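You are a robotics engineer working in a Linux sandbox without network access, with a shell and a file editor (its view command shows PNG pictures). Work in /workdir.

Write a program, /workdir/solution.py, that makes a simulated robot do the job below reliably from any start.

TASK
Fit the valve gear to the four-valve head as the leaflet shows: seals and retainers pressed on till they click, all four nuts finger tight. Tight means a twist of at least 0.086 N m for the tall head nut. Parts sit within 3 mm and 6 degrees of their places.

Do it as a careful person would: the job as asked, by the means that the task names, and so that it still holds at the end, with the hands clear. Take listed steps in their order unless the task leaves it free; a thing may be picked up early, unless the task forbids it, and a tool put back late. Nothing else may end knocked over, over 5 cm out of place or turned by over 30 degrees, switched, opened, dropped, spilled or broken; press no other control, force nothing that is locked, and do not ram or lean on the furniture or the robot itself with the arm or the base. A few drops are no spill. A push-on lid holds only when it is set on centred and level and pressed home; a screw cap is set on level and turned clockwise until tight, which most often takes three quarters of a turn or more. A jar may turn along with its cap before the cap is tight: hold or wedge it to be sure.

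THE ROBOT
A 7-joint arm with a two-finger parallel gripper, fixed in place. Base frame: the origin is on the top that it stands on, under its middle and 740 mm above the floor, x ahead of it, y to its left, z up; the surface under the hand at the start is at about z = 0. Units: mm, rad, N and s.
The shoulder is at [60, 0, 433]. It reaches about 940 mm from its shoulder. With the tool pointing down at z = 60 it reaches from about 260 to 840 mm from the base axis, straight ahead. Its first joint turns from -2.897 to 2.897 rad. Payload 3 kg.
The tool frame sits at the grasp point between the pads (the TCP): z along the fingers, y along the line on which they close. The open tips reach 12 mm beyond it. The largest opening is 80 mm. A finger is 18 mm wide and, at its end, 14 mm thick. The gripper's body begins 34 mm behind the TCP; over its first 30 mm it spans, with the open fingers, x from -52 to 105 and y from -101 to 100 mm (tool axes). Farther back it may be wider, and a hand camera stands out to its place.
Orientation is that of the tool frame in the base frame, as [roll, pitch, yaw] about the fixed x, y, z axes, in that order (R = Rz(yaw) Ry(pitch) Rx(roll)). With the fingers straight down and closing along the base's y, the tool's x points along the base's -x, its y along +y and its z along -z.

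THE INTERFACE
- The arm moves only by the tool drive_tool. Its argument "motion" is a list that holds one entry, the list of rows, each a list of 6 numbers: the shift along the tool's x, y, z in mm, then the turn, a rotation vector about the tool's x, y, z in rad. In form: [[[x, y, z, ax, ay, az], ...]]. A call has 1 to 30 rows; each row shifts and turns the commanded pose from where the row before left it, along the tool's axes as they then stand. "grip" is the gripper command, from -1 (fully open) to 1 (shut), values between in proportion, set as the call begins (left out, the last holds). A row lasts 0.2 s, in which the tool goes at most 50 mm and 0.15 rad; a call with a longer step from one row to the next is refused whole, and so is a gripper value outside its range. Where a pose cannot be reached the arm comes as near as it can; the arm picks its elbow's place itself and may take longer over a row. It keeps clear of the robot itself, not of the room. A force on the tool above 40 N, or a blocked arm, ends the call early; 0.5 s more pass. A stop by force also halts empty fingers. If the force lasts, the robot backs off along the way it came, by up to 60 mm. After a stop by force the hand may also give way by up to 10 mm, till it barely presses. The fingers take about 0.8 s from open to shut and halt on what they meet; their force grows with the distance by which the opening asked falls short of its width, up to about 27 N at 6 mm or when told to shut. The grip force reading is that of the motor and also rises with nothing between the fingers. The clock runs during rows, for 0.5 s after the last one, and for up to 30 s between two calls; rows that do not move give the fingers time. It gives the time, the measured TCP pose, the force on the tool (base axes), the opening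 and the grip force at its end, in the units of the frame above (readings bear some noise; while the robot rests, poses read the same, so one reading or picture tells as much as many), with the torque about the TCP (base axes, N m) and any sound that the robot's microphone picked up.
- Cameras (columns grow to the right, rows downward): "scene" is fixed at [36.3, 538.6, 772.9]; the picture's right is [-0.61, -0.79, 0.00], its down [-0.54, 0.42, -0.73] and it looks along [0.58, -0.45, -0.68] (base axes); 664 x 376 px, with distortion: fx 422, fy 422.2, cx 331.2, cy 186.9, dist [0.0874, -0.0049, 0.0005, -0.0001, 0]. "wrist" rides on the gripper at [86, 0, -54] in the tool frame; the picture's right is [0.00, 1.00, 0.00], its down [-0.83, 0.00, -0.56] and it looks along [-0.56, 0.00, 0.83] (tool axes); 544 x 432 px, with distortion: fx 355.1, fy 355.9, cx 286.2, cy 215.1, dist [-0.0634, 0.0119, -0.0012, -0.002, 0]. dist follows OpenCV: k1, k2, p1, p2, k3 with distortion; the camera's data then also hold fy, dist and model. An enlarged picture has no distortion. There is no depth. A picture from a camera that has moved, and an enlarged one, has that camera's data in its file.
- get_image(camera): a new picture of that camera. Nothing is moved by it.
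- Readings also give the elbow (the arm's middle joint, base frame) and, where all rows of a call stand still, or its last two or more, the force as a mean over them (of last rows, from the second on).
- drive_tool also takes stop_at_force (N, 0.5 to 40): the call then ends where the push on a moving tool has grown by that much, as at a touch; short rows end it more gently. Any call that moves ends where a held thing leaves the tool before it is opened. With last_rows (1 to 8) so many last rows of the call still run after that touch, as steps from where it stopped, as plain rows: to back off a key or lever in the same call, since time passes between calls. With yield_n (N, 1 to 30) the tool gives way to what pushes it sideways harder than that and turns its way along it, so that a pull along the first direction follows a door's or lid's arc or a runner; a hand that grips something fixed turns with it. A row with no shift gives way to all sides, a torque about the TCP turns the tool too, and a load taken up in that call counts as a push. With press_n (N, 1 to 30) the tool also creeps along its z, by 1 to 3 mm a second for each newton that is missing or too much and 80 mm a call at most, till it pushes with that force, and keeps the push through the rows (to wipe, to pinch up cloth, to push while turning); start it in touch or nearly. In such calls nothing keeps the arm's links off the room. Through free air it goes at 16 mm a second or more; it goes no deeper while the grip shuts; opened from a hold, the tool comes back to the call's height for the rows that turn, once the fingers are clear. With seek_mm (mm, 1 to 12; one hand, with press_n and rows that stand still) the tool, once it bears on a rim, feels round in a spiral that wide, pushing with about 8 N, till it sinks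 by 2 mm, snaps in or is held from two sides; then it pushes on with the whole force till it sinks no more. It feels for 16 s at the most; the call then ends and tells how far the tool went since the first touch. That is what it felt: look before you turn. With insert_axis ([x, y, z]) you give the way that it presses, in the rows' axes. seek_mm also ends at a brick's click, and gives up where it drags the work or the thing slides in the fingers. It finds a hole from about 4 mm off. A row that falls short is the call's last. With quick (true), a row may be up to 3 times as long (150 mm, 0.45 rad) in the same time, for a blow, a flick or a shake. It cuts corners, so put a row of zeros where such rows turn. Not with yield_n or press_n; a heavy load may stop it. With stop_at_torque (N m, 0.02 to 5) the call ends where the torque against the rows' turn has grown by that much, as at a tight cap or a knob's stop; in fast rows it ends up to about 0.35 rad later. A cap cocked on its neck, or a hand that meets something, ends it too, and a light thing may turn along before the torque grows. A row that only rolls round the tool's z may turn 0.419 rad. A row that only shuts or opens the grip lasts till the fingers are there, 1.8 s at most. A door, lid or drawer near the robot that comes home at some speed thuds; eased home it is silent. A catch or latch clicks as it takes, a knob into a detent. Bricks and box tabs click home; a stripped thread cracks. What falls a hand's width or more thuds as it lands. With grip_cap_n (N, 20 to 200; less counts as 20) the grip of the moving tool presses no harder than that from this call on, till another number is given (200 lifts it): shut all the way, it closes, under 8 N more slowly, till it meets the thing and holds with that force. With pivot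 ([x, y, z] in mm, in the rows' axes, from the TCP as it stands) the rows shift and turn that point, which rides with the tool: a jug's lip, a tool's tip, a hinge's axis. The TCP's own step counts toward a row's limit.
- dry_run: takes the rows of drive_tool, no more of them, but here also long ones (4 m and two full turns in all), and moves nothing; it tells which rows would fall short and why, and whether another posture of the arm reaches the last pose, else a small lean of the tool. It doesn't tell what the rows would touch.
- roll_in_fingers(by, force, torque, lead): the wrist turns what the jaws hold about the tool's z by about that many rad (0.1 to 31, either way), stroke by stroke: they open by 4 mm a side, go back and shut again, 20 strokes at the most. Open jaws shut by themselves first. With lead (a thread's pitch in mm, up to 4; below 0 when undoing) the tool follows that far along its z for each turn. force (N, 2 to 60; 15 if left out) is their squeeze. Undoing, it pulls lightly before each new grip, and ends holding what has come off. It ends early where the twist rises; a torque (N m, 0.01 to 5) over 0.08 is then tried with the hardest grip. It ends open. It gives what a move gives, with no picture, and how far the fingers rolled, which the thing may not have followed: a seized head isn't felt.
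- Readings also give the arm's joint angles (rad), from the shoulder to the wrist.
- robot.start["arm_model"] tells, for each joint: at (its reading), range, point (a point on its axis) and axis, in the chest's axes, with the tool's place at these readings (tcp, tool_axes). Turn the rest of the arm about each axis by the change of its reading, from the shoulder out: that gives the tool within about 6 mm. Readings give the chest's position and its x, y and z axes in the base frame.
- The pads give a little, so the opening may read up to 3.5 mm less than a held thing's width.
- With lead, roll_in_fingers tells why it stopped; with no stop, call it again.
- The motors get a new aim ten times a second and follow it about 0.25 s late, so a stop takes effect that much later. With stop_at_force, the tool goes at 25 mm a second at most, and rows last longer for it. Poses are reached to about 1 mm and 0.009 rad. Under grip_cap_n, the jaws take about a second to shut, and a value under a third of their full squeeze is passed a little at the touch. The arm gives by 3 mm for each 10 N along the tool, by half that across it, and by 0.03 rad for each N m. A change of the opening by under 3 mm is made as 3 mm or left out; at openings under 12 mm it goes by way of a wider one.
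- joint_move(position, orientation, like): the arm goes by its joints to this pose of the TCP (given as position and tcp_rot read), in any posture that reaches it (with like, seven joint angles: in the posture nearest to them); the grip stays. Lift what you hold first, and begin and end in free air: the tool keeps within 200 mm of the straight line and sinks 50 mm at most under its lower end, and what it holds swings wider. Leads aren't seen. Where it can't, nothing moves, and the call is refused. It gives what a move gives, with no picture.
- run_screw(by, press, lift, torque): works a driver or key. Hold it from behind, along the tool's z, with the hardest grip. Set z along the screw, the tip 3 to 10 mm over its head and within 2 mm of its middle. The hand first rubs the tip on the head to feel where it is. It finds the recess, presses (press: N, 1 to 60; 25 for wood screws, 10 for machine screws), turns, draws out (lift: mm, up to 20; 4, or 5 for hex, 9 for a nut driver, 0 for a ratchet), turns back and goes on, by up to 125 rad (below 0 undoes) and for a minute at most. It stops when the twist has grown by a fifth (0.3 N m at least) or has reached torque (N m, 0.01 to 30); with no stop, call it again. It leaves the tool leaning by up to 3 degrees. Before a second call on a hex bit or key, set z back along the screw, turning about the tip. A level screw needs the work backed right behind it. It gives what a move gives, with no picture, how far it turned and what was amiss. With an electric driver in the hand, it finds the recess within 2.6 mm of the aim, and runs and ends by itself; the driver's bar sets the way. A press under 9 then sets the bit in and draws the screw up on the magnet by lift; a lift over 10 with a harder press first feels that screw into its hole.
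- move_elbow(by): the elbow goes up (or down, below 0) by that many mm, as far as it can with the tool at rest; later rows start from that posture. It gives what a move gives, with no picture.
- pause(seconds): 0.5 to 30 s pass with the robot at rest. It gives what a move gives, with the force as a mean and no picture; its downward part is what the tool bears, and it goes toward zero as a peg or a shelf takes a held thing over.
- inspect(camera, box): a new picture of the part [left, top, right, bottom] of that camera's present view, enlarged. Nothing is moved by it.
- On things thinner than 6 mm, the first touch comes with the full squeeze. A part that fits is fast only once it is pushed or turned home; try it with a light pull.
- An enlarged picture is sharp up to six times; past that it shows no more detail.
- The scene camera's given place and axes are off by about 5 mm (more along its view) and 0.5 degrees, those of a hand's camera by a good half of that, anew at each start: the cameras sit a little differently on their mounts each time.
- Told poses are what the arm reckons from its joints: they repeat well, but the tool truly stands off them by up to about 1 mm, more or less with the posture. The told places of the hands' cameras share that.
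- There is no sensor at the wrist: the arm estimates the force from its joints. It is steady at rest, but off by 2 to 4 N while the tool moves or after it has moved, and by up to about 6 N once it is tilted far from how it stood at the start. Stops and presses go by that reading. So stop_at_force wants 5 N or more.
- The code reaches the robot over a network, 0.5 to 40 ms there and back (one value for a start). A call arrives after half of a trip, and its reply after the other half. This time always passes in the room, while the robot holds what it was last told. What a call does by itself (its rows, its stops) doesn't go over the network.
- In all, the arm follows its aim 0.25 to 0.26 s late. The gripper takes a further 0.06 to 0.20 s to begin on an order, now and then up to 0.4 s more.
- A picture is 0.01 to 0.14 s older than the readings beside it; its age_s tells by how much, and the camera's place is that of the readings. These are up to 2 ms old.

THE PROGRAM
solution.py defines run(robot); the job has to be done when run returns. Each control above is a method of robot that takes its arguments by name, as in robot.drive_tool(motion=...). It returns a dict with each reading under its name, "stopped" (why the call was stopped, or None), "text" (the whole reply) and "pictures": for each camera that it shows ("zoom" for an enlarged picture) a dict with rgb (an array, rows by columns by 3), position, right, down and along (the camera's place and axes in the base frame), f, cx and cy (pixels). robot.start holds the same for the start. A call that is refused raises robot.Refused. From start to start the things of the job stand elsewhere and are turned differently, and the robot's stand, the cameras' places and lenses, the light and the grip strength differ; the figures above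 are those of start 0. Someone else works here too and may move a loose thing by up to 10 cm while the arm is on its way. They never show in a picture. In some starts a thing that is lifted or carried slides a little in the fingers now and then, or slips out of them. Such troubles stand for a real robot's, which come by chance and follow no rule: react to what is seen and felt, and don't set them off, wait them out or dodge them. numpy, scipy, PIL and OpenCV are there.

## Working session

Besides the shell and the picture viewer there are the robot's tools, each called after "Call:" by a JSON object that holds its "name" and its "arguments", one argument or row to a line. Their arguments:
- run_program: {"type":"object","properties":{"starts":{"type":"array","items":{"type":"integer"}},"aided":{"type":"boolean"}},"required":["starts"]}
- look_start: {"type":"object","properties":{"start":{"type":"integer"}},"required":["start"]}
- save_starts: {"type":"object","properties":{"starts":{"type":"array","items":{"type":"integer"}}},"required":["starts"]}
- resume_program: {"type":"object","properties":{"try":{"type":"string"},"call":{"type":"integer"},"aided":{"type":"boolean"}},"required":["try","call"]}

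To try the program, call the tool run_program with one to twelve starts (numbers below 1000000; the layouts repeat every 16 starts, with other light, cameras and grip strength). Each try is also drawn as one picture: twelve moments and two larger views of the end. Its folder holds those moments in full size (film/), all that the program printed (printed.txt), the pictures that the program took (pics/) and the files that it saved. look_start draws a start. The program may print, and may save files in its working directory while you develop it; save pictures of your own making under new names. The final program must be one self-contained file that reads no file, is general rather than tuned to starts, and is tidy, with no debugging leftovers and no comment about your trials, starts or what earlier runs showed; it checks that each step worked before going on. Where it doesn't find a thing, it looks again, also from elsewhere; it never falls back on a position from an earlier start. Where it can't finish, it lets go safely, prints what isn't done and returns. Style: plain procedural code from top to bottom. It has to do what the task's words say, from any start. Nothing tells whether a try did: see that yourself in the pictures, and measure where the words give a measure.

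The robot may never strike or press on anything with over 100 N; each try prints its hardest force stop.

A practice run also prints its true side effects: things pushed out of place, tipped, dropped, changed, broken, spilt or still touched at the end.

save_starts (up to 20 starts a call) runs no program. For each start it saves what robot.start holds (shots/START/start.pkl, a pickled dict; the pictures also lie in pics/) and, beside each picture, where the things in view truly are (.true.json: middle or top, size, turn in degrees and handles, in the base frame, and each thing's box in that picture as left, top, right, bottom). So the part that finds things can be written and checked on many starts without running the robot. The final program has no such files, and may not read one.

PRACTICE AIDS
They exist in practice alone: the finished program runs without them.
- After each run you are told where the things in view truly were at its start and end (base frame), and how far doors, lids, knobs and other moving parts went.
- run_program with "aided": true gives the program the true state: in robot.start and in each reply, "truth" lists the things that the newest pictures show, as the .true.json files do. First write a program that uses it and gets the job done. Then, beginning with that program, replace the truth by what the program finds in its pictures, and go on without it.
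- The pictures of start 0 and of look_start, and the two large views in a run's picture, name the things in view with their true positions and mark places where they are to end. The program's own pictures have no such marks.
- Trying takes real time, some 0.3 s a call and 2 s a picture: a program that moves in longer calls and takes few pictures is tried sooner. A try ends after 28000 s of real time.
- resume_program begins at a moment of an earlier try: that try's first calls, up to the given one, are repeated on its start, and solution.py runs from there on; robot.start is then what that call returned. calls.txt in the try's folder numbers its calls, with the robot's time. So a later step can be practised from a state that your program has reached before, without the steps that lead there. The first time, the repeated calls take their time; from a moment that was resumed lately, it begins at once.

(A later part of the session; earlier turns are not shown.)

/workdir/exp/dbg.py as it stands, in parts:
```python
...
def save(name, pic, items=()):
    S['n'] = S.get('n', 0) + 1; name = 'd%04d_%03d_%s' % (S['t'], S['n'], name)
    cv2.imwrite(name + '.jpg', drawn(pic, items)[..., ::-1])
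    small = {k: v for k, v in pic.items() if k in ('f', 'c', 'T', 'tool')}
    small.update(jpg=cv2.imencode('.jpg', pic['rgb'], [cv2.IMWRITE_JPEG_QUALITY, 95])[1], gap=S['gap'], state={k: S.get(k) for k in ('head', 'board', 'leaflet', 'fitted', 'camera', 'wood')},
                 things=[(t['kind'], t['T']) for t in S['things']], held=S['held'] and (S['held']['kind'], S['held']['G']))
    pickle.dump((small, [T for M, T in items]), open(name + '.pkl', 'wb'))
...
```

Call:
{"name": "run_program", "arguments": {
  "starts": [136,119,122,123,124,121,125,127,130,133,134,152]
}}

```text
start 136: the program ran to its end; ended at 2615 s after 1514 calls; force stops 0; side effects: none; picture: runs/053_start136/film.png
truly, at the start (base frame, mm): valve spring middle [556.0, 438.0, 11.0], turned -2.0 degrees; valve spring middle [647.0, 245.0, 29.0], turned 139.0 degrees; valve spring middle [612.0, 116.0, 17.0], turned -91.0 degrees; valve spring middle [612.0, 314.0, 29.0], turned 0.0 degrees; camshaft middle [340.0, 230.0, 35.0], turned 180.0 degrees; hollow dowel middle [381.0, 381.0, 20.0], turned 69.0 degrees; hollow dowel middle [544.0, 368.0, 20.0], turned -164.0 degrees; rocker carrier middle [225.0, 210.0, 32.0], turned -180.0 degrees; stem seal middle [428.0, 405.0, 18.0], turned -155.0 degrees; spring retainer middle [353.0, 418.0, 11.0], turned 4.0 degrees; stem seal middle [736.0, 265.0, 18.0], turned -36.0 degrees; spring retainer middle [781.0, 424.0, 6.0], turned -40.0 degrees; stem seal middle [815.0, 199.0, 18.0], turned -69.0 degrees; spring retainer middle [815.0, 329.0, 18.0], turned -95.0 degrees; stem seal middle [702.0, 391.0, 18.0], turned -153.0 degrees; spring retainer middle [686.0, 303.0, 18.0], turned 29.0 degrees
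truly, at the end (base frame, mm): valve spring middle [456.0, 275.0, 84.0], turned 145.0 degrees; valve spring middle [457.0, 245.0, 84.0], turned -64.0 degrees; valve spring middle [523.0, 275.0, 84.0], turned 170.0 degrees; valve spring middle [523.0, 245.0, 84.0], turned 107.0 degrees; camshaft middle [490.0, 265.0, 90.0], turned -180.0 degrees; rocker carrier middle [490.0, 260.0, 110.0], turned -180.0 degrees; spring retainer middle [457.0, 275.0, 104.0], turned -69.0 degrees; spring retainer middle [523.0, 275.0, 104.0], turned 157.0 degrees; spring retainer middle [523.0, 245.0, 104.0], turned 111.0 degrees; spring retainer middle [457.0, 245.0, 104.0], turned 179.0 degrees; tall head nut middle [513.0, 304.0, 121.0], turned -167.0 degrees; tall head nut middle [513.0, 216.0, 121.0], turned 157.0 degrees; tall head nut middle [467.0, 216.0, 121.0], turned -167.0 degrees; tall head nut middle [467.0, 304.0, 121.0], turned 96.0 degrees; four-valve head middle [490.0, 260.0, 67.0], turned -180.0 degrees; valve gear parts board middle [490.0, 270.0, 13.0], turned -180.0 degrees
The valve gear is fitted and all four nuts are tight.

start 119: the program ran to its end; ended at 2556 s after 1475 calls; force stops 0; side effects: none; picture: runs/053_start119/film.png
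truly, at the start (base frame, mm): valve spring middle [374.0, -333.0, 17.0], turned -71.0 degrees; valve spring middle [222.0, -717.0, 29.0], turned -83.0 degrees; valve spring middle [54.0, -518.0, 11.0], turned 91.0 degrees; valve spring middle [179.0, -713.0, 29.0], turned -54.0 degrees; camshaft middle [367.0, -121.0, 22.0], turned -24.0 degrees; hollow dowel middle [64.0, -370.0, 6.0], turned -90.0 degrees; hollow dowel middle [379.0, -206.0, 8.0], turned 99.0 degrees; rocker carrier middle [160.0, -175.0, 32.0], turned 90.0 degrees; stem seal middle [203.0, -780.0, 18.0], turned -13.0 degrees; spring retainer middle [325.0, -567.0, 18.0], turned 126.0 degrees; stem seal middle [232.0, -675.0, 18.0], turned 140.0 degrees; spring retainer middle [379.0, -764.0, 6.0], turned -154.0 degrees; stem seal middle [349.0, -371.0, 18.0], turned -89.0 degrees; spring retainer middle [190.0, -595.0, 18.0], turned 116.0 degrees; stem seal middle [233.0, -771.0, 18.0], turned 10.0 degrees; spring retainer middle [377.0, -589.0, 6.0], turned 132.0 degrees
truly, at the end (base frame, mm): valve spring middle [195.0, -408.0, 84.0], turned 168.0 degrees; valve spring middle [224.0, -474.0, 84.0], turned 85.0 degrees; valve spring middle [194.0, -474.0, 84.0], turned 109.0 degrees; camshaft middle [214.0, -441.0, 90.0], turned 90.0 degrees; rocker carrier middle [210.0, -441.0, 110.0], turned -90.0 degrees; spring retainer middle [225.0, -408.0, 104.0], turned 11.0 degrees; spring retainer middle [224.0, -474.0, 104.0], turned 133.0 degrees; spring retainer middle [195.0, -408.0, 104.0], turned 21.0 degrees; spring retainer middle [194.0, -474.0, 104.0], turned 131.0 degrees; tall head nut middle [165.0, -464.0, 121.0], turned 127.0 degrees; tall head nut middle [253.0, -464.0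, 121.0], turned 42.0 degrees; tall head nut middle [166.0, -418.0, 121.0], turned 103.0 degrees; tall head nut middle [254.0, -418.0, 121.0], turned 67.0 degrees; four-valve head middle [210.0, -441.0, 67.0], turned 90.0 degrees; valve gear parts board middle [220.0, -441.0, 13.0], turned 90.0 degrees; valve gear leaflet middle [-113.0, -409.0, 133.0], turned 83.0 degrees
The valve gear is fitted and all four nuts are tight.

start 122: the program ran to its end; ended at 2540 s after 1456 calls; force stops 0; side effects: none; picture: runs/053_start122/film.png
truly, at the start (base frame, mm): valve spring middle [467.0, -88.0, 29.0], turned -67.0 degrees; valve spring middle [254.0, 40.0, 29.0], turned 4.0 degrees; valve spring middle [196.0, -13.0, 11.0], turned 135.0 degrees; valve spring middle [448.0, 54.0, 29.0], turned 176.0 degrees; camshaft middle [764.0, 194.0, 24.0], turned 147.0 degrees; hollow dowel middle [634.0, 244.0, 20.0], turned -164.0 degrees; hollow dowel middle [636.0, 448.0, 20.0], turned 70.0 degrees; rocker carrier middle [697.0, 400.0, 32.0], turned 45.0 degrees; stem seal middle [617.0, 67.0, 18.0], turned 135.0 degrees; spring retainer middle [268.0, 111.0, 6.0], turned 136.0 degrees; stem seal middle [327.0, 94.0, 18.0], turned -113.0 degrees; spring retainer middle [374.0, -176.0, 6.0], turned -145.0 degrees; stem seal middle [286.0, -34.0, 18.0], turned 153.0 degrees; spring retainer middle [583.0, -18.0, 6.0], turned 96.0 degrees; stem seal middle [387.0, -133.0, 18.0], turned -153.0 degrees; spring retainer middle [397.0, 197.0, 18.0], turned 122.0 degrees
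truly, at the end (base frame, mm): valve spring middle [578.0, 189.0, 84.0], turned -122.0 degrees; valve spring middle [510.0, 164.0, 84.0], turned 52.0 degrees; valve spring middle [531.0, 143.0, 84.0], turned -141.0 degrees; valve spring middle [557.0, 211.0, 84.0], turned -53.0 degrees; camshaft middle [547.0, 174.0, 90.0], turned 45.0 degrees; rocker carrier middle [545.0, 177.0, 110.0], turned -135.0 degrees; spring retainer middle [578.0, 189.0, 104.0], turned -95.0 degrees; spring retainer middle [531.0, 143.0, 104.0], turned 113.0 degrees; spring retainer middle [510.0, 164.0, 104.0], turned 93.0 degrees; spring retainer middle [557.0, 211.0, 104.0], turned -122.0 degrees; tall head nut middle [592.0, 162.0, 121.0], turned 141.0 degrees; tall head nut middle [497.0, 192.0, 121.0], turned 21.0 degrees; tall head nut middle [559.0, 129.0, 121.0], turned 117.0 degrees; tall head nut middle [529.0, 224.0, 121.0], turned -122.0 degrees; four-valve head middle [544.0, 177.0, 67.0], turned 45.0 degrees; valve gear parts board middle [552.0, 170.0, 13.0], turned 45.0 degrees
The valve gear is fitted and all four nuts are tight.

start 123: the program ran to its end; ended at 2872 s after 1645 calls; force stops 0; side effects: none; picture: runs/053_start123/film.png
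truly, at the start (base frame, mm): valve spring middle [552.0, -438.0, 29.0], turned -157.0 degrees; valve spring middle [381.0, -311.0, 29.0], turned 21.0 degrees; valve spring middle [532.0, -526.0, 11.0], turned -42.0 degrees; valve spring middle [594.0, -418.0, 29.0], turned -75.0 degrees; camshaft middle [272.0, -191.0, 34.0], turned -43.0 degrees; hollow dowel middle [442.0, -83.0, 20.0], turned -16.0 degrees; hollow dowel middle [526.0, -102.0, 20.0], turned -66.0 degrees; rocker carrier middle [312.0, -19.0, 32.0], turned -133.0 degrees; stem seal middle [402.0, -106.0, 18.0], turned 6.0 degrees; spring retainer middle [725.0, -436.0, 18.0], turned 46.0 degrees; stem seal middle [517.0, -51.0, 6.0], turned 119.0 degrees; spring retainer middle [683.0, -527.0, 6.0], turned -20.0 degrees; stem seal middle [663.0, -239.0, 18.0], turned -119.0 degrees; spring retainer middle [817.0, -353.0, 6.0], turned -21.0 degrees; stem seal middle [711.0, -249.0, 6.0], turned 173.0 degrees; spring retainer middle [707.0, -341.0, 18.0], turned -175.0 degrees
truly, at the end (base frame, mm): valve spring middle [473.0, -268.0, 84.0], turned 155.0 degrees; valve spring middle [426.0, -222.0, 84.0], turned 150.0 degrees; valve spring middle [494.0, -247.0, 84.0], turned -2.0 degrees; valve spring middle [447.0, -200.0, 84.0], turned 60.0 degrees; camshaft middle [463.0, -231.0, 90.0], turned 135.0 degrees; rocker carrier middle [460.0, -234.0, 110.0], turned -45.0 degrees; spring retainer middle [473.0, -268.0, 104.0], turned -64.0 degrees; spring retainer middle [447.0, -200.0, 104.0], turned 157.0 degrees; spring retainer middle [494.0, -247.0, 104.0], turned 172.0 degrees; spring retainer middle [426.0, -221.0, 104.0], turned -65.0 degrees; tall head nut middle [413.0, -249.0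, 121.0], turned 88.0 degrees; tall head nut middle [475.0, -187.0, 121.0], turned 172.0 degrees; tall head nut middle [507.0, -219.0, 121.0], turned 148.0 degrees; tall head nut middle [445.0, -281.0, 121.0], turned -8.0 degrees; four-valve head middle [460.0, -234.0, 67.0], turned 135.0 degrees; valve gear parts board middle [467.0, -227.0, 13.0], turned 135.0 degrees
The valve gear is fitted and all four nuts are tight.

start 124: the program ran to its end; ended at 2182 s after 1317 calls; force stops 0; side effects: none; picture: runs/053_start124/film.png
truly, at the start (base frame, mm): valve spring middle [640.0, -392.0, 29.0], turned -12.0 degrees; valve spring middle [662.0, -344.0, 29.0], turned 168.0 degrees; valve spring middle [626.0, -70.0, 11.0], turned -45.0 degrees; valve spring middle [669.0, -470.0, 17.0], turned -89.0 degrees; camshaft middle [239.0, 142.0, 22.0], turned 17.0 degrees; hollow dowel middle [511.0, -62.0, 20.0], turned 133.0 degrees; hollow dowel middle [354.0, 129.0, 20.0], turned -122.0 degrees; rocker carrier middle [237.0, -11.0, 32.0], turned 135.0 degrees; stem seal middle [482.0, 6.0, 18.0], turned -158.0 degrees; spring retainer middle [610.0, -298.0, 18.0], turned 2.0 degrees; stem seal middle [511.0, -384.0, 18.0], turned 158.0 degrees; spring retainer middle [755.0, -296.0, 18.0], turned -59.0 degrees; stem seal middle [599.0, -217.0, 18.0], turned 14.0 degrees; spring retainer middle [783.0, -356.0, 6.0], turned 130.0 degrees; stem seal middle [558.0, -404.0, 18.0], turned 76.0 degrees; spring retainer middle [738.0, -400.0, 6.0], turned -21.0 degrees
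truly, at the end (base frame, mm): valve spring middle [447.0, -128.0, 84.0], turned 53.0 degrees; valve spring middle [472.0, -197.0, 84.0], turned -137.0 degrees; valve spring middle [425.0, -150.0, 84.0], turned 80.0 degrees; valve spring middle [494.0, -176.0, 84.0], turned -114.0 degrees; camshaft middle [463.0, -159.0, 90.0], turned 135.0 degrees; rocker carrier middle [460.0, -163.0, 110.0], turned -45.0 degrees; spring retainer middle [426.0, -150.0, 104.0], turned 67.0 degrees; spring retainer middle [493.0, -175.0, 104.0], turned -96.0 degrees; spring retainer middle [472.0, -197.0, 104.0], turned -112.0 degrees; spring retainer middle [447.0, -129.0, 104.0], turned 67.0 degrees; tall head nut middle [444.0, -210.0, 121.0], turned -68.0 degrees; tall head nut middle [412.0, -177.0, 121.0], turned -32.0 degrees; tall head nut middle [507.0, -148.0, 121.0], turned 28.0 degrees; tall head nut middle [474.0, -115.0, 121.0], turned 171.0 degrees; four-valve head middle [459.0, -163.0, 67.0], turned 135.0 degrees; valve gear parts board middle [467.0, -156.0, 13.0], turned 135.0 degrees
The valve gear is fitted and all four nuts are tight.

start 121: the program ran to its end; ended at 2504 s after 1450 calls; force stops 1, the hardest at 40 N; side effects: none; picture: runs/053_start121/film.png
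truly, at the start (base frame, mm): valve spring middle [535.0, -367.0, 17.0], turned 159.0 degrees; valve spring middle [591.0, -69.0, 29.0], turned 173.0 degrees; valve spring middle [794.0, -165.0, 11.0], turned -45.0 degrees; valve spring middle [754.0, -350.0, 29.0], turned 137.0 degrees; camshaft middle [296.0, 179.0, 22.0], turned 33.0 degrees; hollow dowel middle [385.0, -197.0, 20.0], turned 125.0 degrees; hollow dowel middle [510.0, 92.0, 6.0], turned -45.0 degrees; rocker carrier middle [260.0, -40.0, 32.0], turned 12.0 degrees; stem seal middle [471.0, 102.0, 18.0], turned -21.0 degrees; spring retainer middle [344.0, -181.0, 6.0], turned 132.0 degrees; stem seal middle [823.0, -280.0, 18.0], turned -78.0 degrees; spring retainer middle [583.0, -237.0, 18.0], turned -118.0 degrees; stem seal middle [797.0, -302.0, 18.0], turned 129.0 degrees; spring retainer middle [675.0, -107.0, 18.0], turned 173.0 degrees; stem seal middle [599.0, -20.0, 18.0], turned 47.0 degrees; spring retainer middle [620.0, -470.0, 6.0], turned -73.0 degrees
truly, at the end (base frame, mm): valve spring middle [460.0, -115.0, 84.0], turned 36.0 degrees; valve spring middle [507.0, -162.0, 84.0], turned 153.0 degrees; valve spring middle [528.0, -140.0, 84.0], turned 29.0 degrees; camshaft middle [498.0, -124.0, 90.0], turned 135.0 degrees; rocker carrier middle [495.0, -127.0, 110.0], turned -45.0 degrees; spring retainer middle [461.0, -114.0, 104.0], turned -54.0 degrees; spring retainer middle [482.0, -93.0, 104.0], turned 131.0 degrees; spring retainer middle [507.0, -161.0, 104.0], turned 66.0 degrees; spring retainer middle [528.0, -140.0, 104.0], turned -113.0 degrees; tall head nut middle [510.0, -80.0, 121.0], turned 171.0 degrees; tall head nut middle [542.0, -113.0, 121.0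], turned -93.0 degrees; tall head nut middle [479.0, -175.0, 121.0], turned 111.0 degrees; tall head nut middle [447.0, -142.0, 121.0], turned -93.0 degrees; four-valve head middle [494.0, -127.0, 67.0], turned 135.0 degrees; valve gear parts board middle [502.0, -120.0, 13.0], turned 135.0 degrees; valve gear leaflet middle [338.0, -376.0, 133.0], turned 137.0 degrees
The valve gear is fitted and all four nuts are tight.

start 125: the program ran to its end; ended at 2299 s after 1328 calls; force stops 0; side effects: none; picture: runs/053_start125/film.png
truly, at the start (base frame, mm): valve spring middle [427.0, 64.0, 17.0], turned -105.0 degrees; valve spring middle [759.0, 133.0, 29.0], turned 53.0 degrees; valve spring middle [489.0, 85.0, 29.0], turned -170.0 degrees; valve spring middle [533.0, 82.0, 29.0], turned 74.0 degrees; camshaft middle [460.0, 333.0, 28.0], turned 107.0 degrees; hollow dowel middle [273.0, 71.0, 8.0], turned -72.0 degrees; rocker carrier middle [122.0, 311.0, 28.0], turned 5.0 degrees; stem seal middle [711.0, 229.0, 18.0], turned 27.0 degrees; spring retainer middle [820.0, 282.0, 18.0], turned -102.0 degrees; stem seal middle [550.0, 310.0, 18.0], turned 170.0 degrees; spring retainer middle [573.0, 386.0, 6.0], turned -70.0 degrees; stem seal middle [612.0, 345.0, 18.0], turned 70.0 degrees; spring retainer middle [775.0, 377.0, 6.0], turned 43.0 degrees; stem seal middle [632.0, 87.0, 18.0], turned 105.0 degrees; spring retainer middle [810.0, 102.0, 18.0], turned -115.0 degrees; tall head nut middle [269.0, 246.0, 19.0], turned 54.0 degrees
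truly, at the end (base frame, mm): valve spring middle [457.0, 195.0, 84.0], turned 79.0 degrees; valve spring middle [523.0, 225.0, 84.0], turned -47.0 degrees; valve spring middle [523.0, 195.0, 84.0], turned 33.0 degrees; camshaft middle [490.0, 214.0, 90.0], turned 180.0 degrees; rocker carrier middle [490.0, 210.0, 110.0], turned 0.0 degrees; spring retainer middle [457.0, 225.0, 104.0], turned -92.0 degrees; spring retainer middle [457.0, 195.0, 104.0], turned -48.0 degrees; spring retainer middle [523.0, 194.0, 104.0], turned -16.0 degrees; spring retainer middle [523.0, 224.0, 104.0], turned 23.0 degrees; tall head nut middle [513.0, 253.0, 121.0], turned -108.0 degrees; tall head nut middle [513.0, 165.0, 121.0], turned -84.0 degrees; tall head nut middle [467.0, 254.0, 121.0], turned 36.0 degrees; tall head nut middle [467.0, 166.0, 121.0], turned -169.0 degrees; four-valve head middle [490.0, 210.0, 67.0], turned 180.0 degrees; valve gear parts board middle [490.0, 220.0, 13.0], turned 180.0 degrees; valve gear leaflet middle [574.0, -83.0, 133.0], turned 177.0 degrees
The valve gear is fitted and all four nuts are tight.

start 127: the program ran to its end; ended at 2425 s after 1426 calls; force stops 0; side effects: none; picture: runs/053_start127/film.png
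truly, at the start (base frame, mm): valve spring middle [430.0, 150.0, 29.0], turned 58.0 degrees; valve spring middle [588.0, 381.0, 29.0], turned -133.0 degrees; valve spring middle [498.0, 91.0, 11.0], turned 0.0 degrees; valve spring middle [549.0, 103.0, 11.0], turned -179.0 degrees; camshaft middle [325.0, 157.0, 28.0], turned 167.0 degrees; hollow dowel middle [298.0, 282.0, 20.0], turned 26.0 degrees; hollow dowel middle [144.0, 396.0, 20.0], turned -143.0 degrees; rocker carrier middle [225.0, 210.0, 32.0], turned -180.0 degrees; stem seal middle [838.0, 324.0, 18.0], turned -177.0 degrees; spring retainer middle [607.0, 144.0, 18.0], turned -92.0 degrees; stem seal middle [661.0, 318.0, 18.0], turned 48.0 degrees; spring retainer middle [760.0, 428.0, 6.0], turned 46.0 degrees; stem seal middle [860.0, 169.0, 6.0], turned -69.0 degrees; spring retainer middle [620.0, 299.0, 18.0], turned 128.0 degrees; stem seal middle [470.0, 398.0, 18.0], turned -126.0 degrees; spring retainer middle [664.0, 396.0, 18.0], turned 36.0 degrees
truly, at the end (base frame, mm): valve spring middle [458.0, 245.0, 84.0], turned 107.0 degrees; valve spring middle [524.0, 275.0, 84.0], turned 141.0 degrees; valve spring middle [523.0, 245.0, 84.0], turned 23.0 degrees; camshaft middle [490.0, 265.0, 90.0], turned -180.0 degrees; rocker carrier middle [491.0, 260.0, 110.0], turned -180.0 degrees; spring retainer middle [457.0, 275.0, 104.0], turned 162.0 degrees; spring retainer middle [523.0, 275.0, 104.0], turned -28.0 degrees; spring retainer middle [457.0, 245.0, 104.0], turned 13.0 degrees; spring retainer middle [523.0, 245.0, 104.0], turned -88.0 degrees; tall head nut middle [467.0, 304.0, 121.0], turned -85.0 degrees; tall head nut middle [513.0, 216.0, 121.0], turned -86.0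 degrees; tall head nut middle [513.0, 304.0, 121.0], turned -169.0 degrees; tall head nut middle [467.0, 216.0, 121.0], turned -109.0 degrees; four-valve head middle [490.0, 260.0, 67.0], turned 180.0 degrees; valve gear parts board middle [490.0, 270.0, 13.0], turned -180.0 degrees; valve gear leaflet middle [423.0, -55.0, 133.0], turned 173.0 degrees
The valve gear is fitted and all four nuts are tight.

start 130: the program ran to its end; ended at 2398 s after 1432 calls; force stops 0; side effects: none; picture: runs/053_start130/film.png
truly, at the start (base frame, mm): valve spring middle [730.0, 159.0, 29.0], turned 120.0 degrees; valve spring middle [874.0, 117.0, 29.0], turned -115.0 degrees; valve spring middle [811.0, 372.0, 17.0], turned -117.0 degrees; valve spring middle [678.0, 240.0, 29.0], turned -96.0 degrees; camshaft middle [357.0, 140.0, 28.0], turned -1.0 degrees; hollow dowel middle [259.0, 218.0, 20.0], turned -63.0 degrees; hollow dowel middle [417.0, 342.0, 20.0], turned -123.0 degrees; rocker carrier middle [186.0, 333.0, 27.0], turned 26.0 degrees; stem seal middle [711.0, 378.0, 6.0], turned 45.0 degrees; spring retainer middle [726.0, 116.0, 18.0], turned -87.0 degrees; stem seal middle [668.0, 369.0, 6.0], turned -173.0 degrees; spring retainer middle [776.0, 61.0, 6.0], turned 121.0 degrees; stem seal middle [484.0, 374.0, 6.0], turned 53.0 degrees; spring retainer middle [724.0, 72.0, 10.0], turned 54.0 degrees; stem seal middle [608.0, 345.0, 18.0], turned 34.0 degrees; spring retainer middle [825.0, 169.0, 18.0], turned 27.0 degrees
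truly, at the end (base frame, mm): valve spring middle [507.0, 194.0, 84.0], turned -77.0 degrees; valve spring middle [573.0, 194.0, 84.0], turned 137.0 degrees; valve spring middle [574.0, 224.0, 84.0], turned 45.0 degrees; camshaft middle [540.0, 213.0, 90.0], turned -180.0 degrees; rocker carrier middle [540.0, 209.0, 110.0], turned 0.0 degrees; spring retainer middle [507.0, 194.0, 104.0], turned 67.0 degrees; spring retainer middle [507.0, 224.0, 104.0], turned -69.0 degrees; spring retainer middle [573.0, 194.0, 104.0], turned 67.0 degrees; spring retainer middle [573.0, 224.0, 104.0], turned -157.0 degrees; tall head nut middle [517.0, 165.0, 121.0], turned -47.0 degrees; tall head nut middle [563.0, 165.0, 121.0], turned 96.0 degrees; tall head nut middle [563.0, 253.0, 121.0], turned -48.0 degrees; tall head nut middle [517.0, 253.0, 121.0], turned 36.0 degrees; four-valve head middle [540.0, 209.0, 67.0], turned -180.0 degrees; valve gear parts board middle [540.0, 220.0, 13.0], turned -180.0 degrees; valve gear leaflet middle [640.0, -97.0, 133.0], turned -178.0 degrees
The valve gear is fitted and all four nuts are tight.

start 133: the program ran to its end; ended at 2329 s after 1403 calls; force stops 0; side effects: none; picture: runs/053_start133/film.png
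truly, at the start (base frame, mm): valve spring middle [665.0, 387.0, 12.0], turned -1.0 degrees; valve spring middle [755.0, 277.0, 29.0], turned -96.0 degrees; valve spring middle [767.0, 47.0, 12.0], turned -180.0 degrees; valve spring middle [650.0, 186.0, 29.0], turned 97.0 degrees; camshaft middle [121.0, 342.0, 22.0], turned 89.0 degrees; hollow dowel middle [371.0, 154.0, 20.0], turned -102.0 degrees; hollow dowel middle [363.0, 70.0, 8.0], turned -30.0 degrees; rocker carrier middle [254.0, 154.0, 32.0], turned 6.0 degrees; stem seal middle [672.0, 70.0, 6.0], turned 55.0 degrees; spring retainer middle [804.0, 316.0, 18.0], turned 116.0 degrees; stem seal middle [809.0, 225.0, 18.0], turned 131.0 degrees; spring retainer middle [820.0, 62.0, 6.0], turned 177.0 degrees; stem seal middle [694.0, 131.0, 18.0], turned -105.0 degrees; spring retainer middle [515.0, 317.0, 18.0], turned -164.0 degrees; stem seal middle [854.0, 235.0, 6.0], turned 52.0 degrees; spring retainer middle [771.0, 134.0, 18.0], turned -67.0 degrees
truly, at the end (base frame, mm): valve spring middle [458.0, 195.0, 84.0], turned 135.0 degrees; valve spring middle [524.0, 225.0, 84.0], turned 50.0 degrees; valve spring middle [524.0, 195.0, 84.0], turned 78.0 degrees; camshaft middle [491.0, 214.0, 90.0], turned 180.0 degrees; rocker carrier middle [491.0, 210.0, 110.0], turned 0.0 degrees; spring retainer middle [458.0, 225.0, 104.0], turned 61.0 degrees; spring retainer middle [524.0, 225.0, 104.0], turned 164.0 degrees; spring retainer middle [458.0, 195.0, 104.0], turned -76.0 degrees; spring retainer middle [524.0, 195.0, 104.0], turned 109.0 degrees; tall head nut middle [468.0, 254.0, 121.0], turned -145.0 degrees; tall head nut middle [468.0, 166.0, 121.0], turned 70.0 degrees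; tall head nut middle [514.0, 254.0, 121.0], turned 69.0 degrees; tall head nut middle [514.0, 166.0, 121.0], turned 95.0 degrees; four-valve head middle [491.0, 210.0, 67.0], turned 180.0 degrees; valve gear parts board middle [491.0, 220.0, 13.0], turned -180.0 degrees; valve gear leaflet middle [592.0, -100.0, 133.0], turned 175.0 degrees
The valve gear is fitted and all four nuts are tight.

start 134: the program ran to its end; ended at 2192 s after 1320 calls; force stops 0; side effects: none; picture: runs/053_start134/film.png
truly, at the start (base frame, mm): valve spring middle [560.0, 4.0, 29.0], turned 57.0 degrees; valve spring middle [523.0, -279.0, 29.0], turned 17.0 degrees; valve spring middle [660.0, -447.0, 29.0], turned -63.0 degrees; valve spring middle [725.0, -239.0, 29.0], turned -58.0 degrees; camshaft middle [269.0, 167.0, 22.0], turned 40.0 degrees; hollow dowel middle [468.0, 47.0, 20.0], turned 82.0 degrees; hollow dowel middle [368.0, 236.0, 8.0], turned -93.0 degrees; rocker carrier middle [245.0, -39.0, 27.0], turned -37.0 degrees; stem seal middle [639.0, -295.0, 18.0], turned 31.0 degrees; spring retainer middle [545.0, 51.0, 8.0], turned -50.0 degrees; stem seal middle [510.0, -319.0, 18.0], turned -3.0 degrees; spring retainer middle [558.0, -364.0, 18.0], turned 113.0 degrees; stem seal middle [618.0, -10.0, 6.0], turned 6.0 degrees; spring retainer middle [641.0, -198.0, 18.0], turned 174.0 degrees; stem seal middle [476.0, -258.0, 18.0], turned -180.0 degrees; spring retainer middle [607.0, -396.0, 18.0], turned 79.0 degrees
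truly, at the end (base frame, mm): valve spring middle [462.0, -116.0, 84.0], turned 83.0 degrees; valve spring middle [508.0, -163.0, 84.0], turned 0.0 degrees; valve spring middle [530.0, -141.0, 84.0], turned -2.0 degrees; camshaft middle [498.0, -125.0, 90.0], turned 135.0 degrees; rocker carrier middle [496.0, -128.0, 110.0], turned -45.0 degrees; spring retainer middle [483.0, -94.0, 104.0], turned -51.0 degrees; spring retainer middle [529.0, -141.0, 104.0], turned 168.0 degrees; spring retainer middle [462.0, -116.0, 104.0], turned -139.0 degrees; spring retainer middle [508.0, -162.0, 104.0], turned 157.0 degrees; tall head nut middle [510.0, -81.0, 121.0], turned 111.0 degrees; tall head nut middle [481.0, -176.0, 121.0], turned -70.0 degrees; tall head nut middle [543.0, -113.0, 121.0], turned 86.0 degrees; tall head nut middle [448.0, -143.0, 121.0], turned 87.0 degrees; four-valve head middle [495.0, -128.0, 67.0], turned 135.0 degrees; valve gear parts board middle [503.0, -121.0, 13.0], turned 135.0 degrees; valve gear leaflet middle [349.0, -417.0, 133.0], turned 142.0 degrees
The valve gear is fitted and all four nuts are tight.

start 152: the program ran to its end; ended at 2423 s after 1359 calls; force stops 0; side effects: none; picture: runs/053_start152/film.png
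truly, at the start (base frame, mm): valve spring middle [556.0, 438.0, 11.0], turned -2.0 degrees; valve spring middle [647.0, 245.0, 29.0], turned 139.0 degrees; valve spring middle [612.0, 116.0, 17.0], turned -91.0 degrees; valve spring middle [612.0, 314.0, 29.0], turned 0.0 degrees; camshaft middle [340.0, 230.0, 35.0], turned 180.0 degrees; hollow dowel middle [381.0, 381.0, 20.0], turned 69.0 degrees; hollow dowel middle [544.0, 368.0, 20.0], turned -164.0 degrees; rocker carrier middle [225.0, 210.0, 32.0], turned -180.0 degrees; stem seal middle [428.0, 405.0, 18.0], turned -155.0 degrees; spring retainer middle [353.0, 418.0, 11.0], turned 4.0 degrees; stem seal middle [736.0, 265.0, 18.0], turned -36.0 degrees; spring retainer middle [781.0, 424.0, 6.0], turned -40.0 degrees; stem seal middle [815.0, 199.0, 18.0], turned -69.0 degrees; spring retainer middle [815.0, 329.0, 18.0], turned -95.0 degrees; stem seal middle [702.0, 391.0, 18.0], turned -153.0 degrees; spring retainer middle [686.0, 303.0, 18.0], turned 29.0 degrees
truly, at the end (base frame, mm): valve spring middle [523.0, 244.0, 84.0], turned -41.0 degrees; valve spring middle [458.0, 245.0, 84.0], turned 108.0 degrees; valve spring middle [523.0, 274.0, 84.0], turned 167.0 degrees; camshaft middle [490.0, 264.0, 90.0], turned -180.0 degrees; rocker carrier middle [491.0, 260.0, 110.0], turned 180.0 degrees; spring retainer middle [457.0, 274.0, 104.0], turned 65.0 degrees; spring retainer middle [523.0, 274.0, 104.0], turned -92.0 degrees; spring retainer middle [523.0, 244.0, 104.0], turned -50.0 degrees; spring retainer middle [457.0, 244.0, 104.0], turned 20.0 degrees; tall head nut middle [467.0, 303.0, 121.0], turned -84.0 degrees; tall head nut middle [513.0, 303.0, 121.0], turned 73.0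 degrees; tall head nut middle [467.0, 215.0, 121.0], turned -168.0 degrees; tall head nut middle [513.0, 215.0, 121.0], turned 37.0 degrees; four-valve head middle [490.0, 259.0, 67.0], turned -180.0 degrees; valve gear parts board middle [491.0, 270.0, 13.0], turned 180.0 degrees; valve gear leaflet middle [573.0, -61.0, 133.0], turned 176.0 degrees
The valve gear is fitted and all four nuts are tight.
```

```bash
cd /workdir; cmp solution.py final_053.py && echo same; python3 - <<'E'
import glob,json,os
from PIL import Image, ImageDraw
runs=sorted(glob.glob('runs/053_start*'))
W=Image.new('RGB',(4*420,3*300))
for k,r in enumerate(runs):
    fs=sorted(glob.glob(r+'/pics/*_zoom.png'), key=lambda f:int(os.path.basename(f).split('_')[0]))
    im=Image.open(fs[-1]).convert('RGB'); im.thumbnail((420,300)); ImageDraw.Draw(im).text((3,3),r[9:],fill='yellow'); W.paste(im,(k%4*420,k//4*300))
    L=[l.split() for l in open(r+'/calls.txt') if l[0].isdigit()]
    bursts=[];n=0
    for i,l in enumerate(L):
        n=n+1 if l[3]=='inspect' else 0
        if n==4: bursts.append(float(l[1]))
    groups=[b for a,b in zip([-99]+bursts,bursts) if b-a>40]
    print(r[9:], 'searches begin at', groups)
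W.save('/tmp/m.png')
E
```

```text
same
start119 searches begin at [5.4, 86.4, 712.4]
start121 searches begin at [7.2, 70.1, 801.4]
start122 searches begin at [6.2, 67.6, 1134.0]
start123 searches begin at [6.5, 317.5, 431.6, 1072.7, 1268.4, 1317.9]
start124 searches begin at [6.0, 62.3, 239.4]
start125 searches begin at [7.5, 58.1, 231.0]
start127 searches begin at [5.4, 70.1, 367.4]
start130 searches begin at [5.2, 63.6, 211.6, 614.1, 985.7]
start133 searches begin at [5.7, 302.0]
start134 searches begin at [5.9, 560.0, 967.1, 1839.8]
start136 searches begin at [5.6, 55.6, 494.3, 726.8, 1823.9, 2152.2]
start152 searches begin at [6.6]
```

View /tmp/m.png

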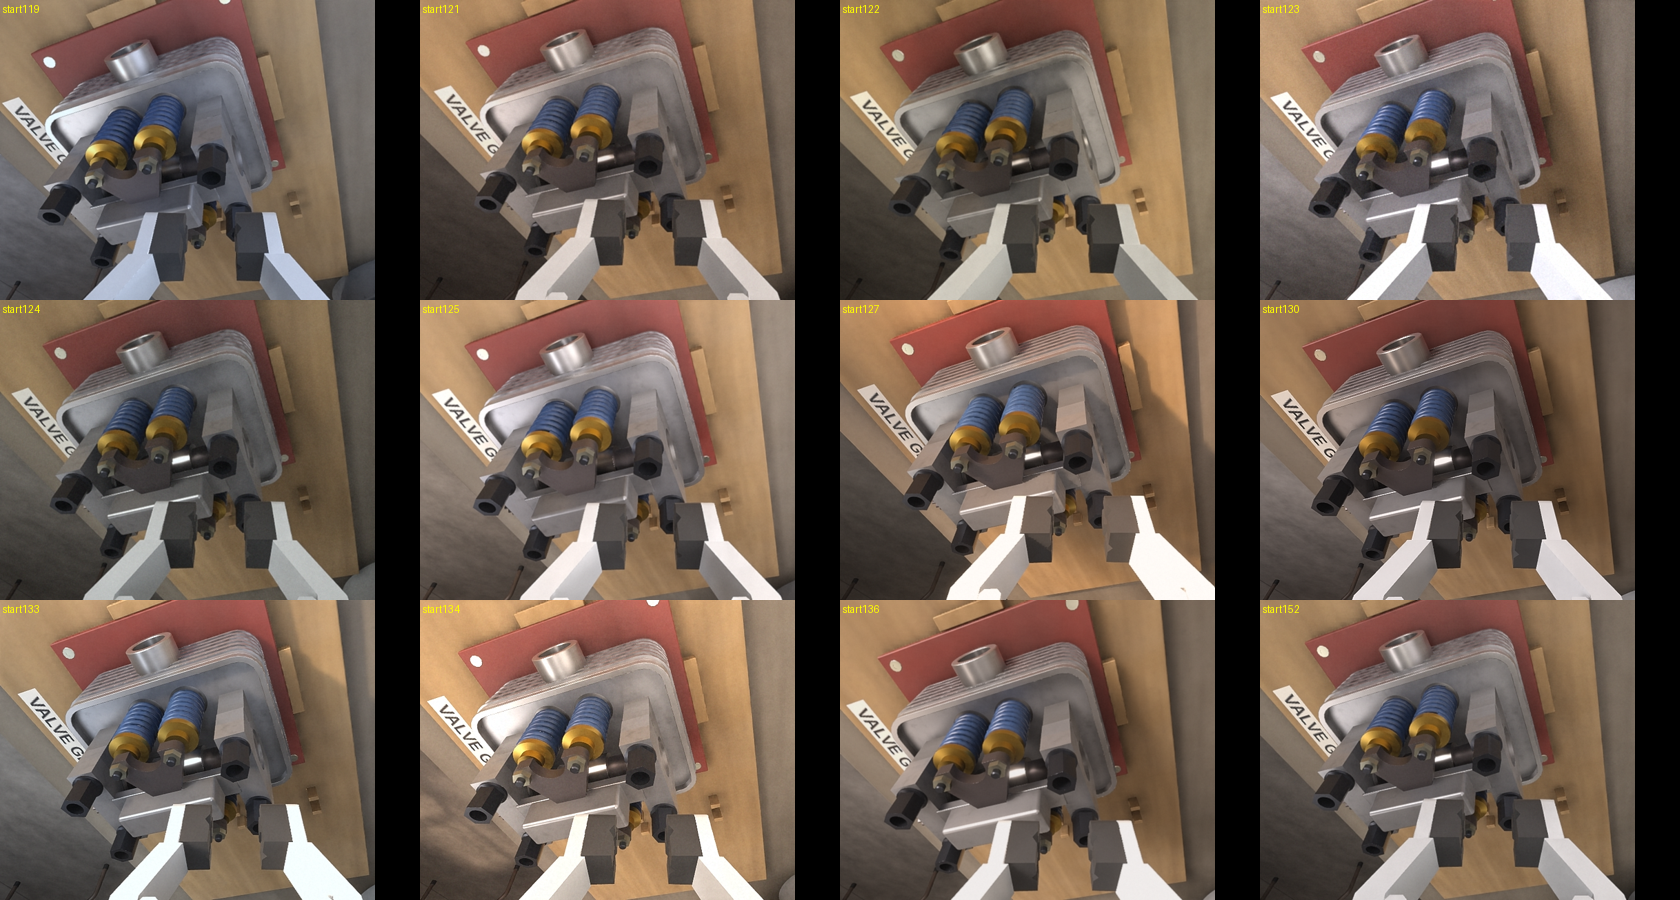

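View /workdir/runs/053_start136/film.png

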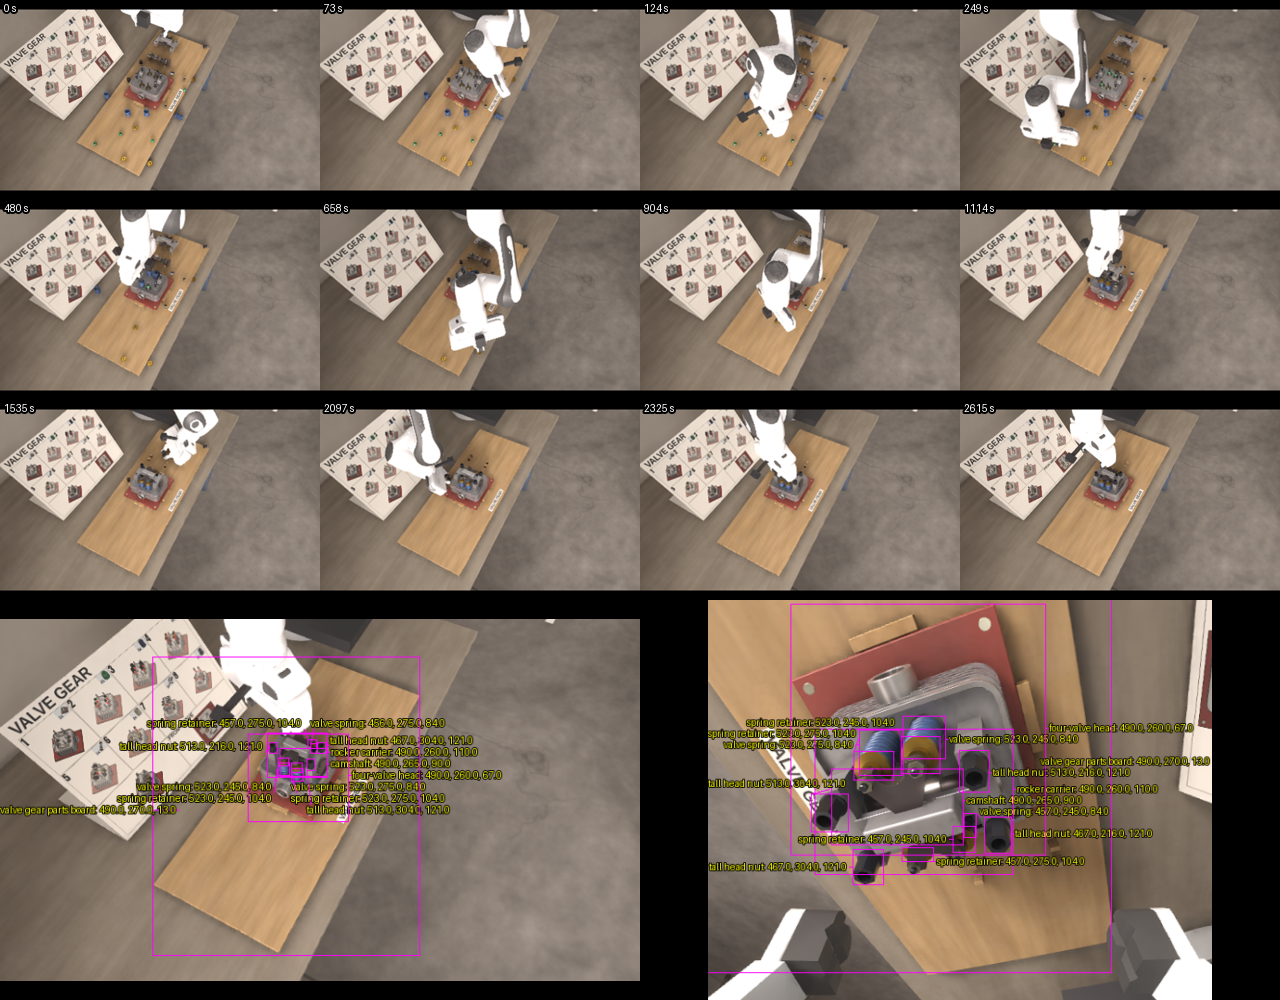

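```bash
cd /workdir; python3 - <<'E'
import glob,json,os
from PIL import Image, ImageDraw
ev=[]
for r in sorted(glob.glob('runs/053_start*')):
    fs=sorted(glob.glob(r+'/pics/*_zoom.png'), key=lambda f:int(os.path.basename(f).split('_')[0]))
    L=[l.split() for l in open(r+'/calls.txt') if l[0].isdigit()]
    n=0;k=0;last=-99
    for l in L:
        if l[3]=='inspect': n+=1;k+=1
        else: n=0
        if n==4:
            t=float(l[1])
            if t-last>40 and t>100: ev.append((r[14:],t,fs[k-8:k-4]))
            last=t
print(len(ev))
w,h=150,125
W=Image.new('RGB',(3*(4*w+14),((len(ev)+2)//3)*(h+6)),'white')
for j,(r,t,fs) in enumerate(ev):
    for i,f in enumerate(fs):
        im=Image.open(f).convert('RGB'); im.thumbnail((w,h))
        if i==0: ImageDraw.Draw(im).text((3,3),'%s %d'%(r,t),fill='yellow')
        W.paste(im,(j%3*(4*w+14)+i*w,j//3*(h+6)))
W.save('/tmp/m.png')
E
```

```text
22
```

View /tmp/m.png

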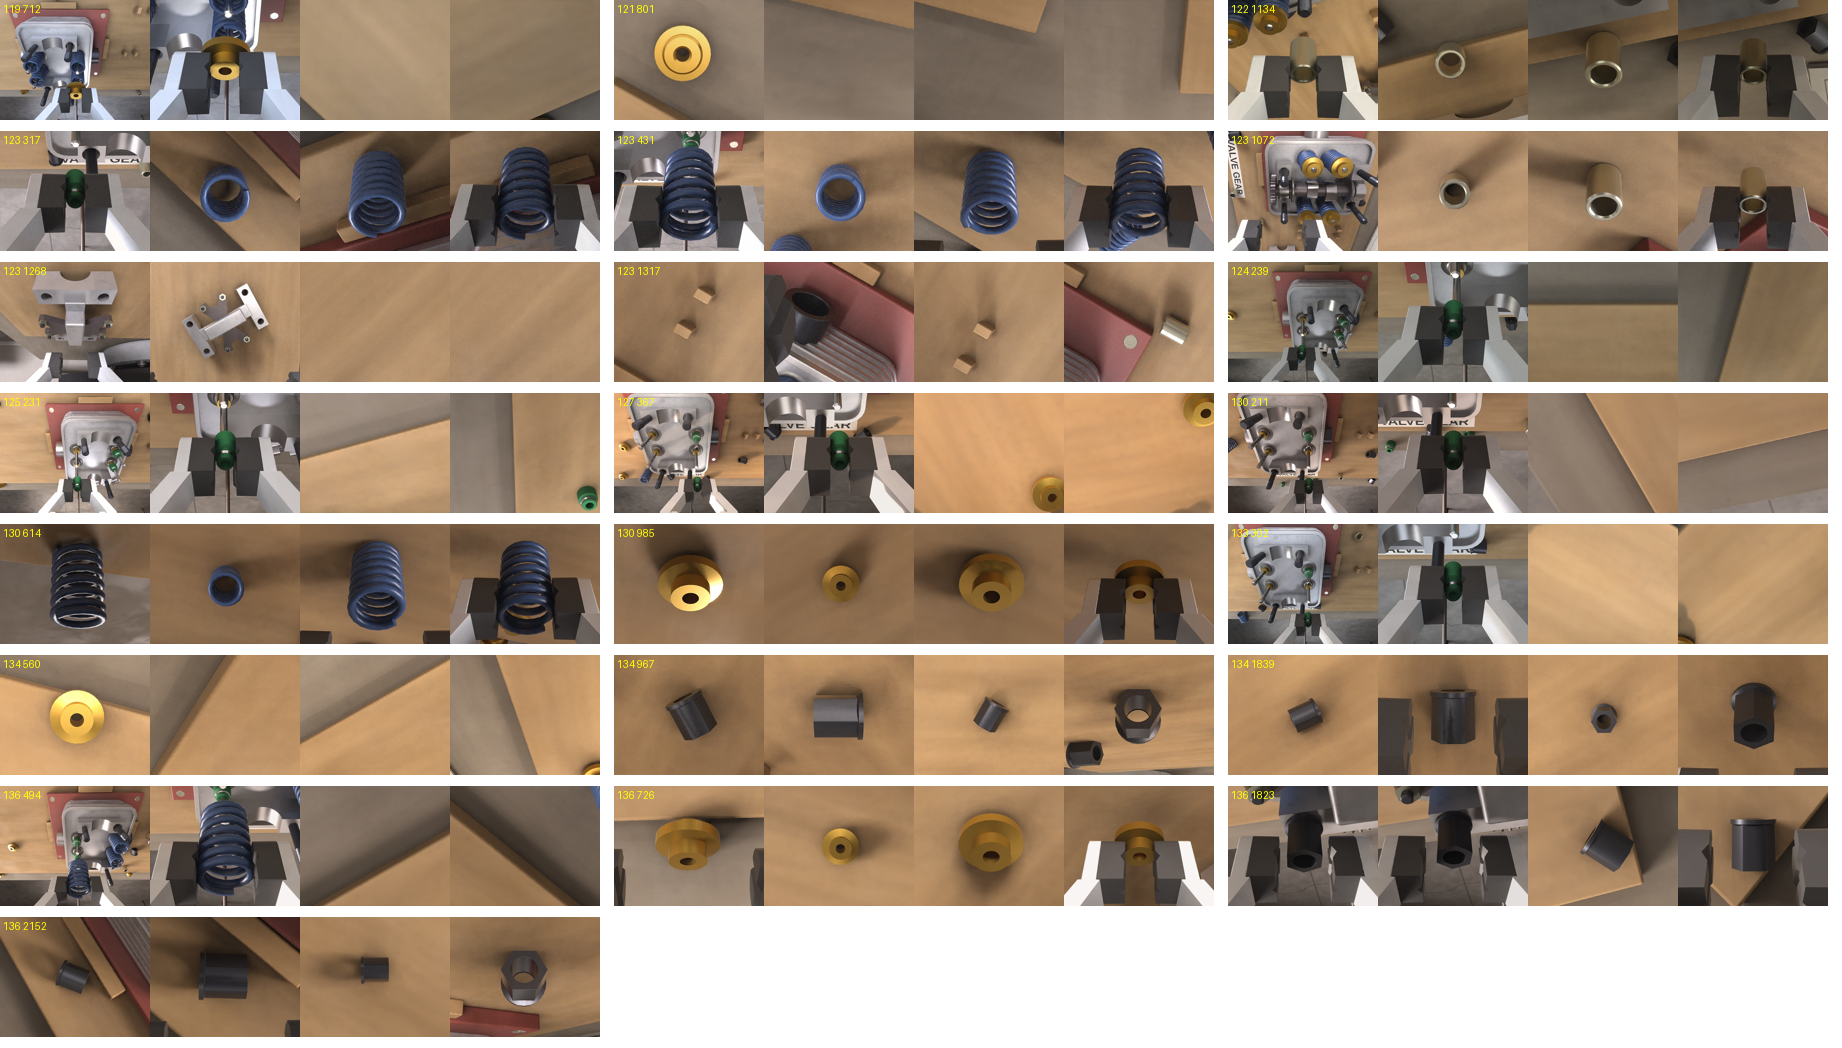

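```bash
cd /workdir && cmp solution.py final_053.py && echo same && python3 -m py_compile solution.py && wc -l solution.py && grep -nE "open\(|np\.load|pickle|imwrite|truth|\.save\(" solution.py; ls -d */ | tail -20
```

```text
same
1972 solution.py
__pycache__/
data/
dev/
exp/
pics/
runs/
shots/
src/
src_028/
src_031/
src_033/
src_034/
src_036/
src_038/
src_044/
src_045/
src_046/
src_051/
src_053/
start0/
```

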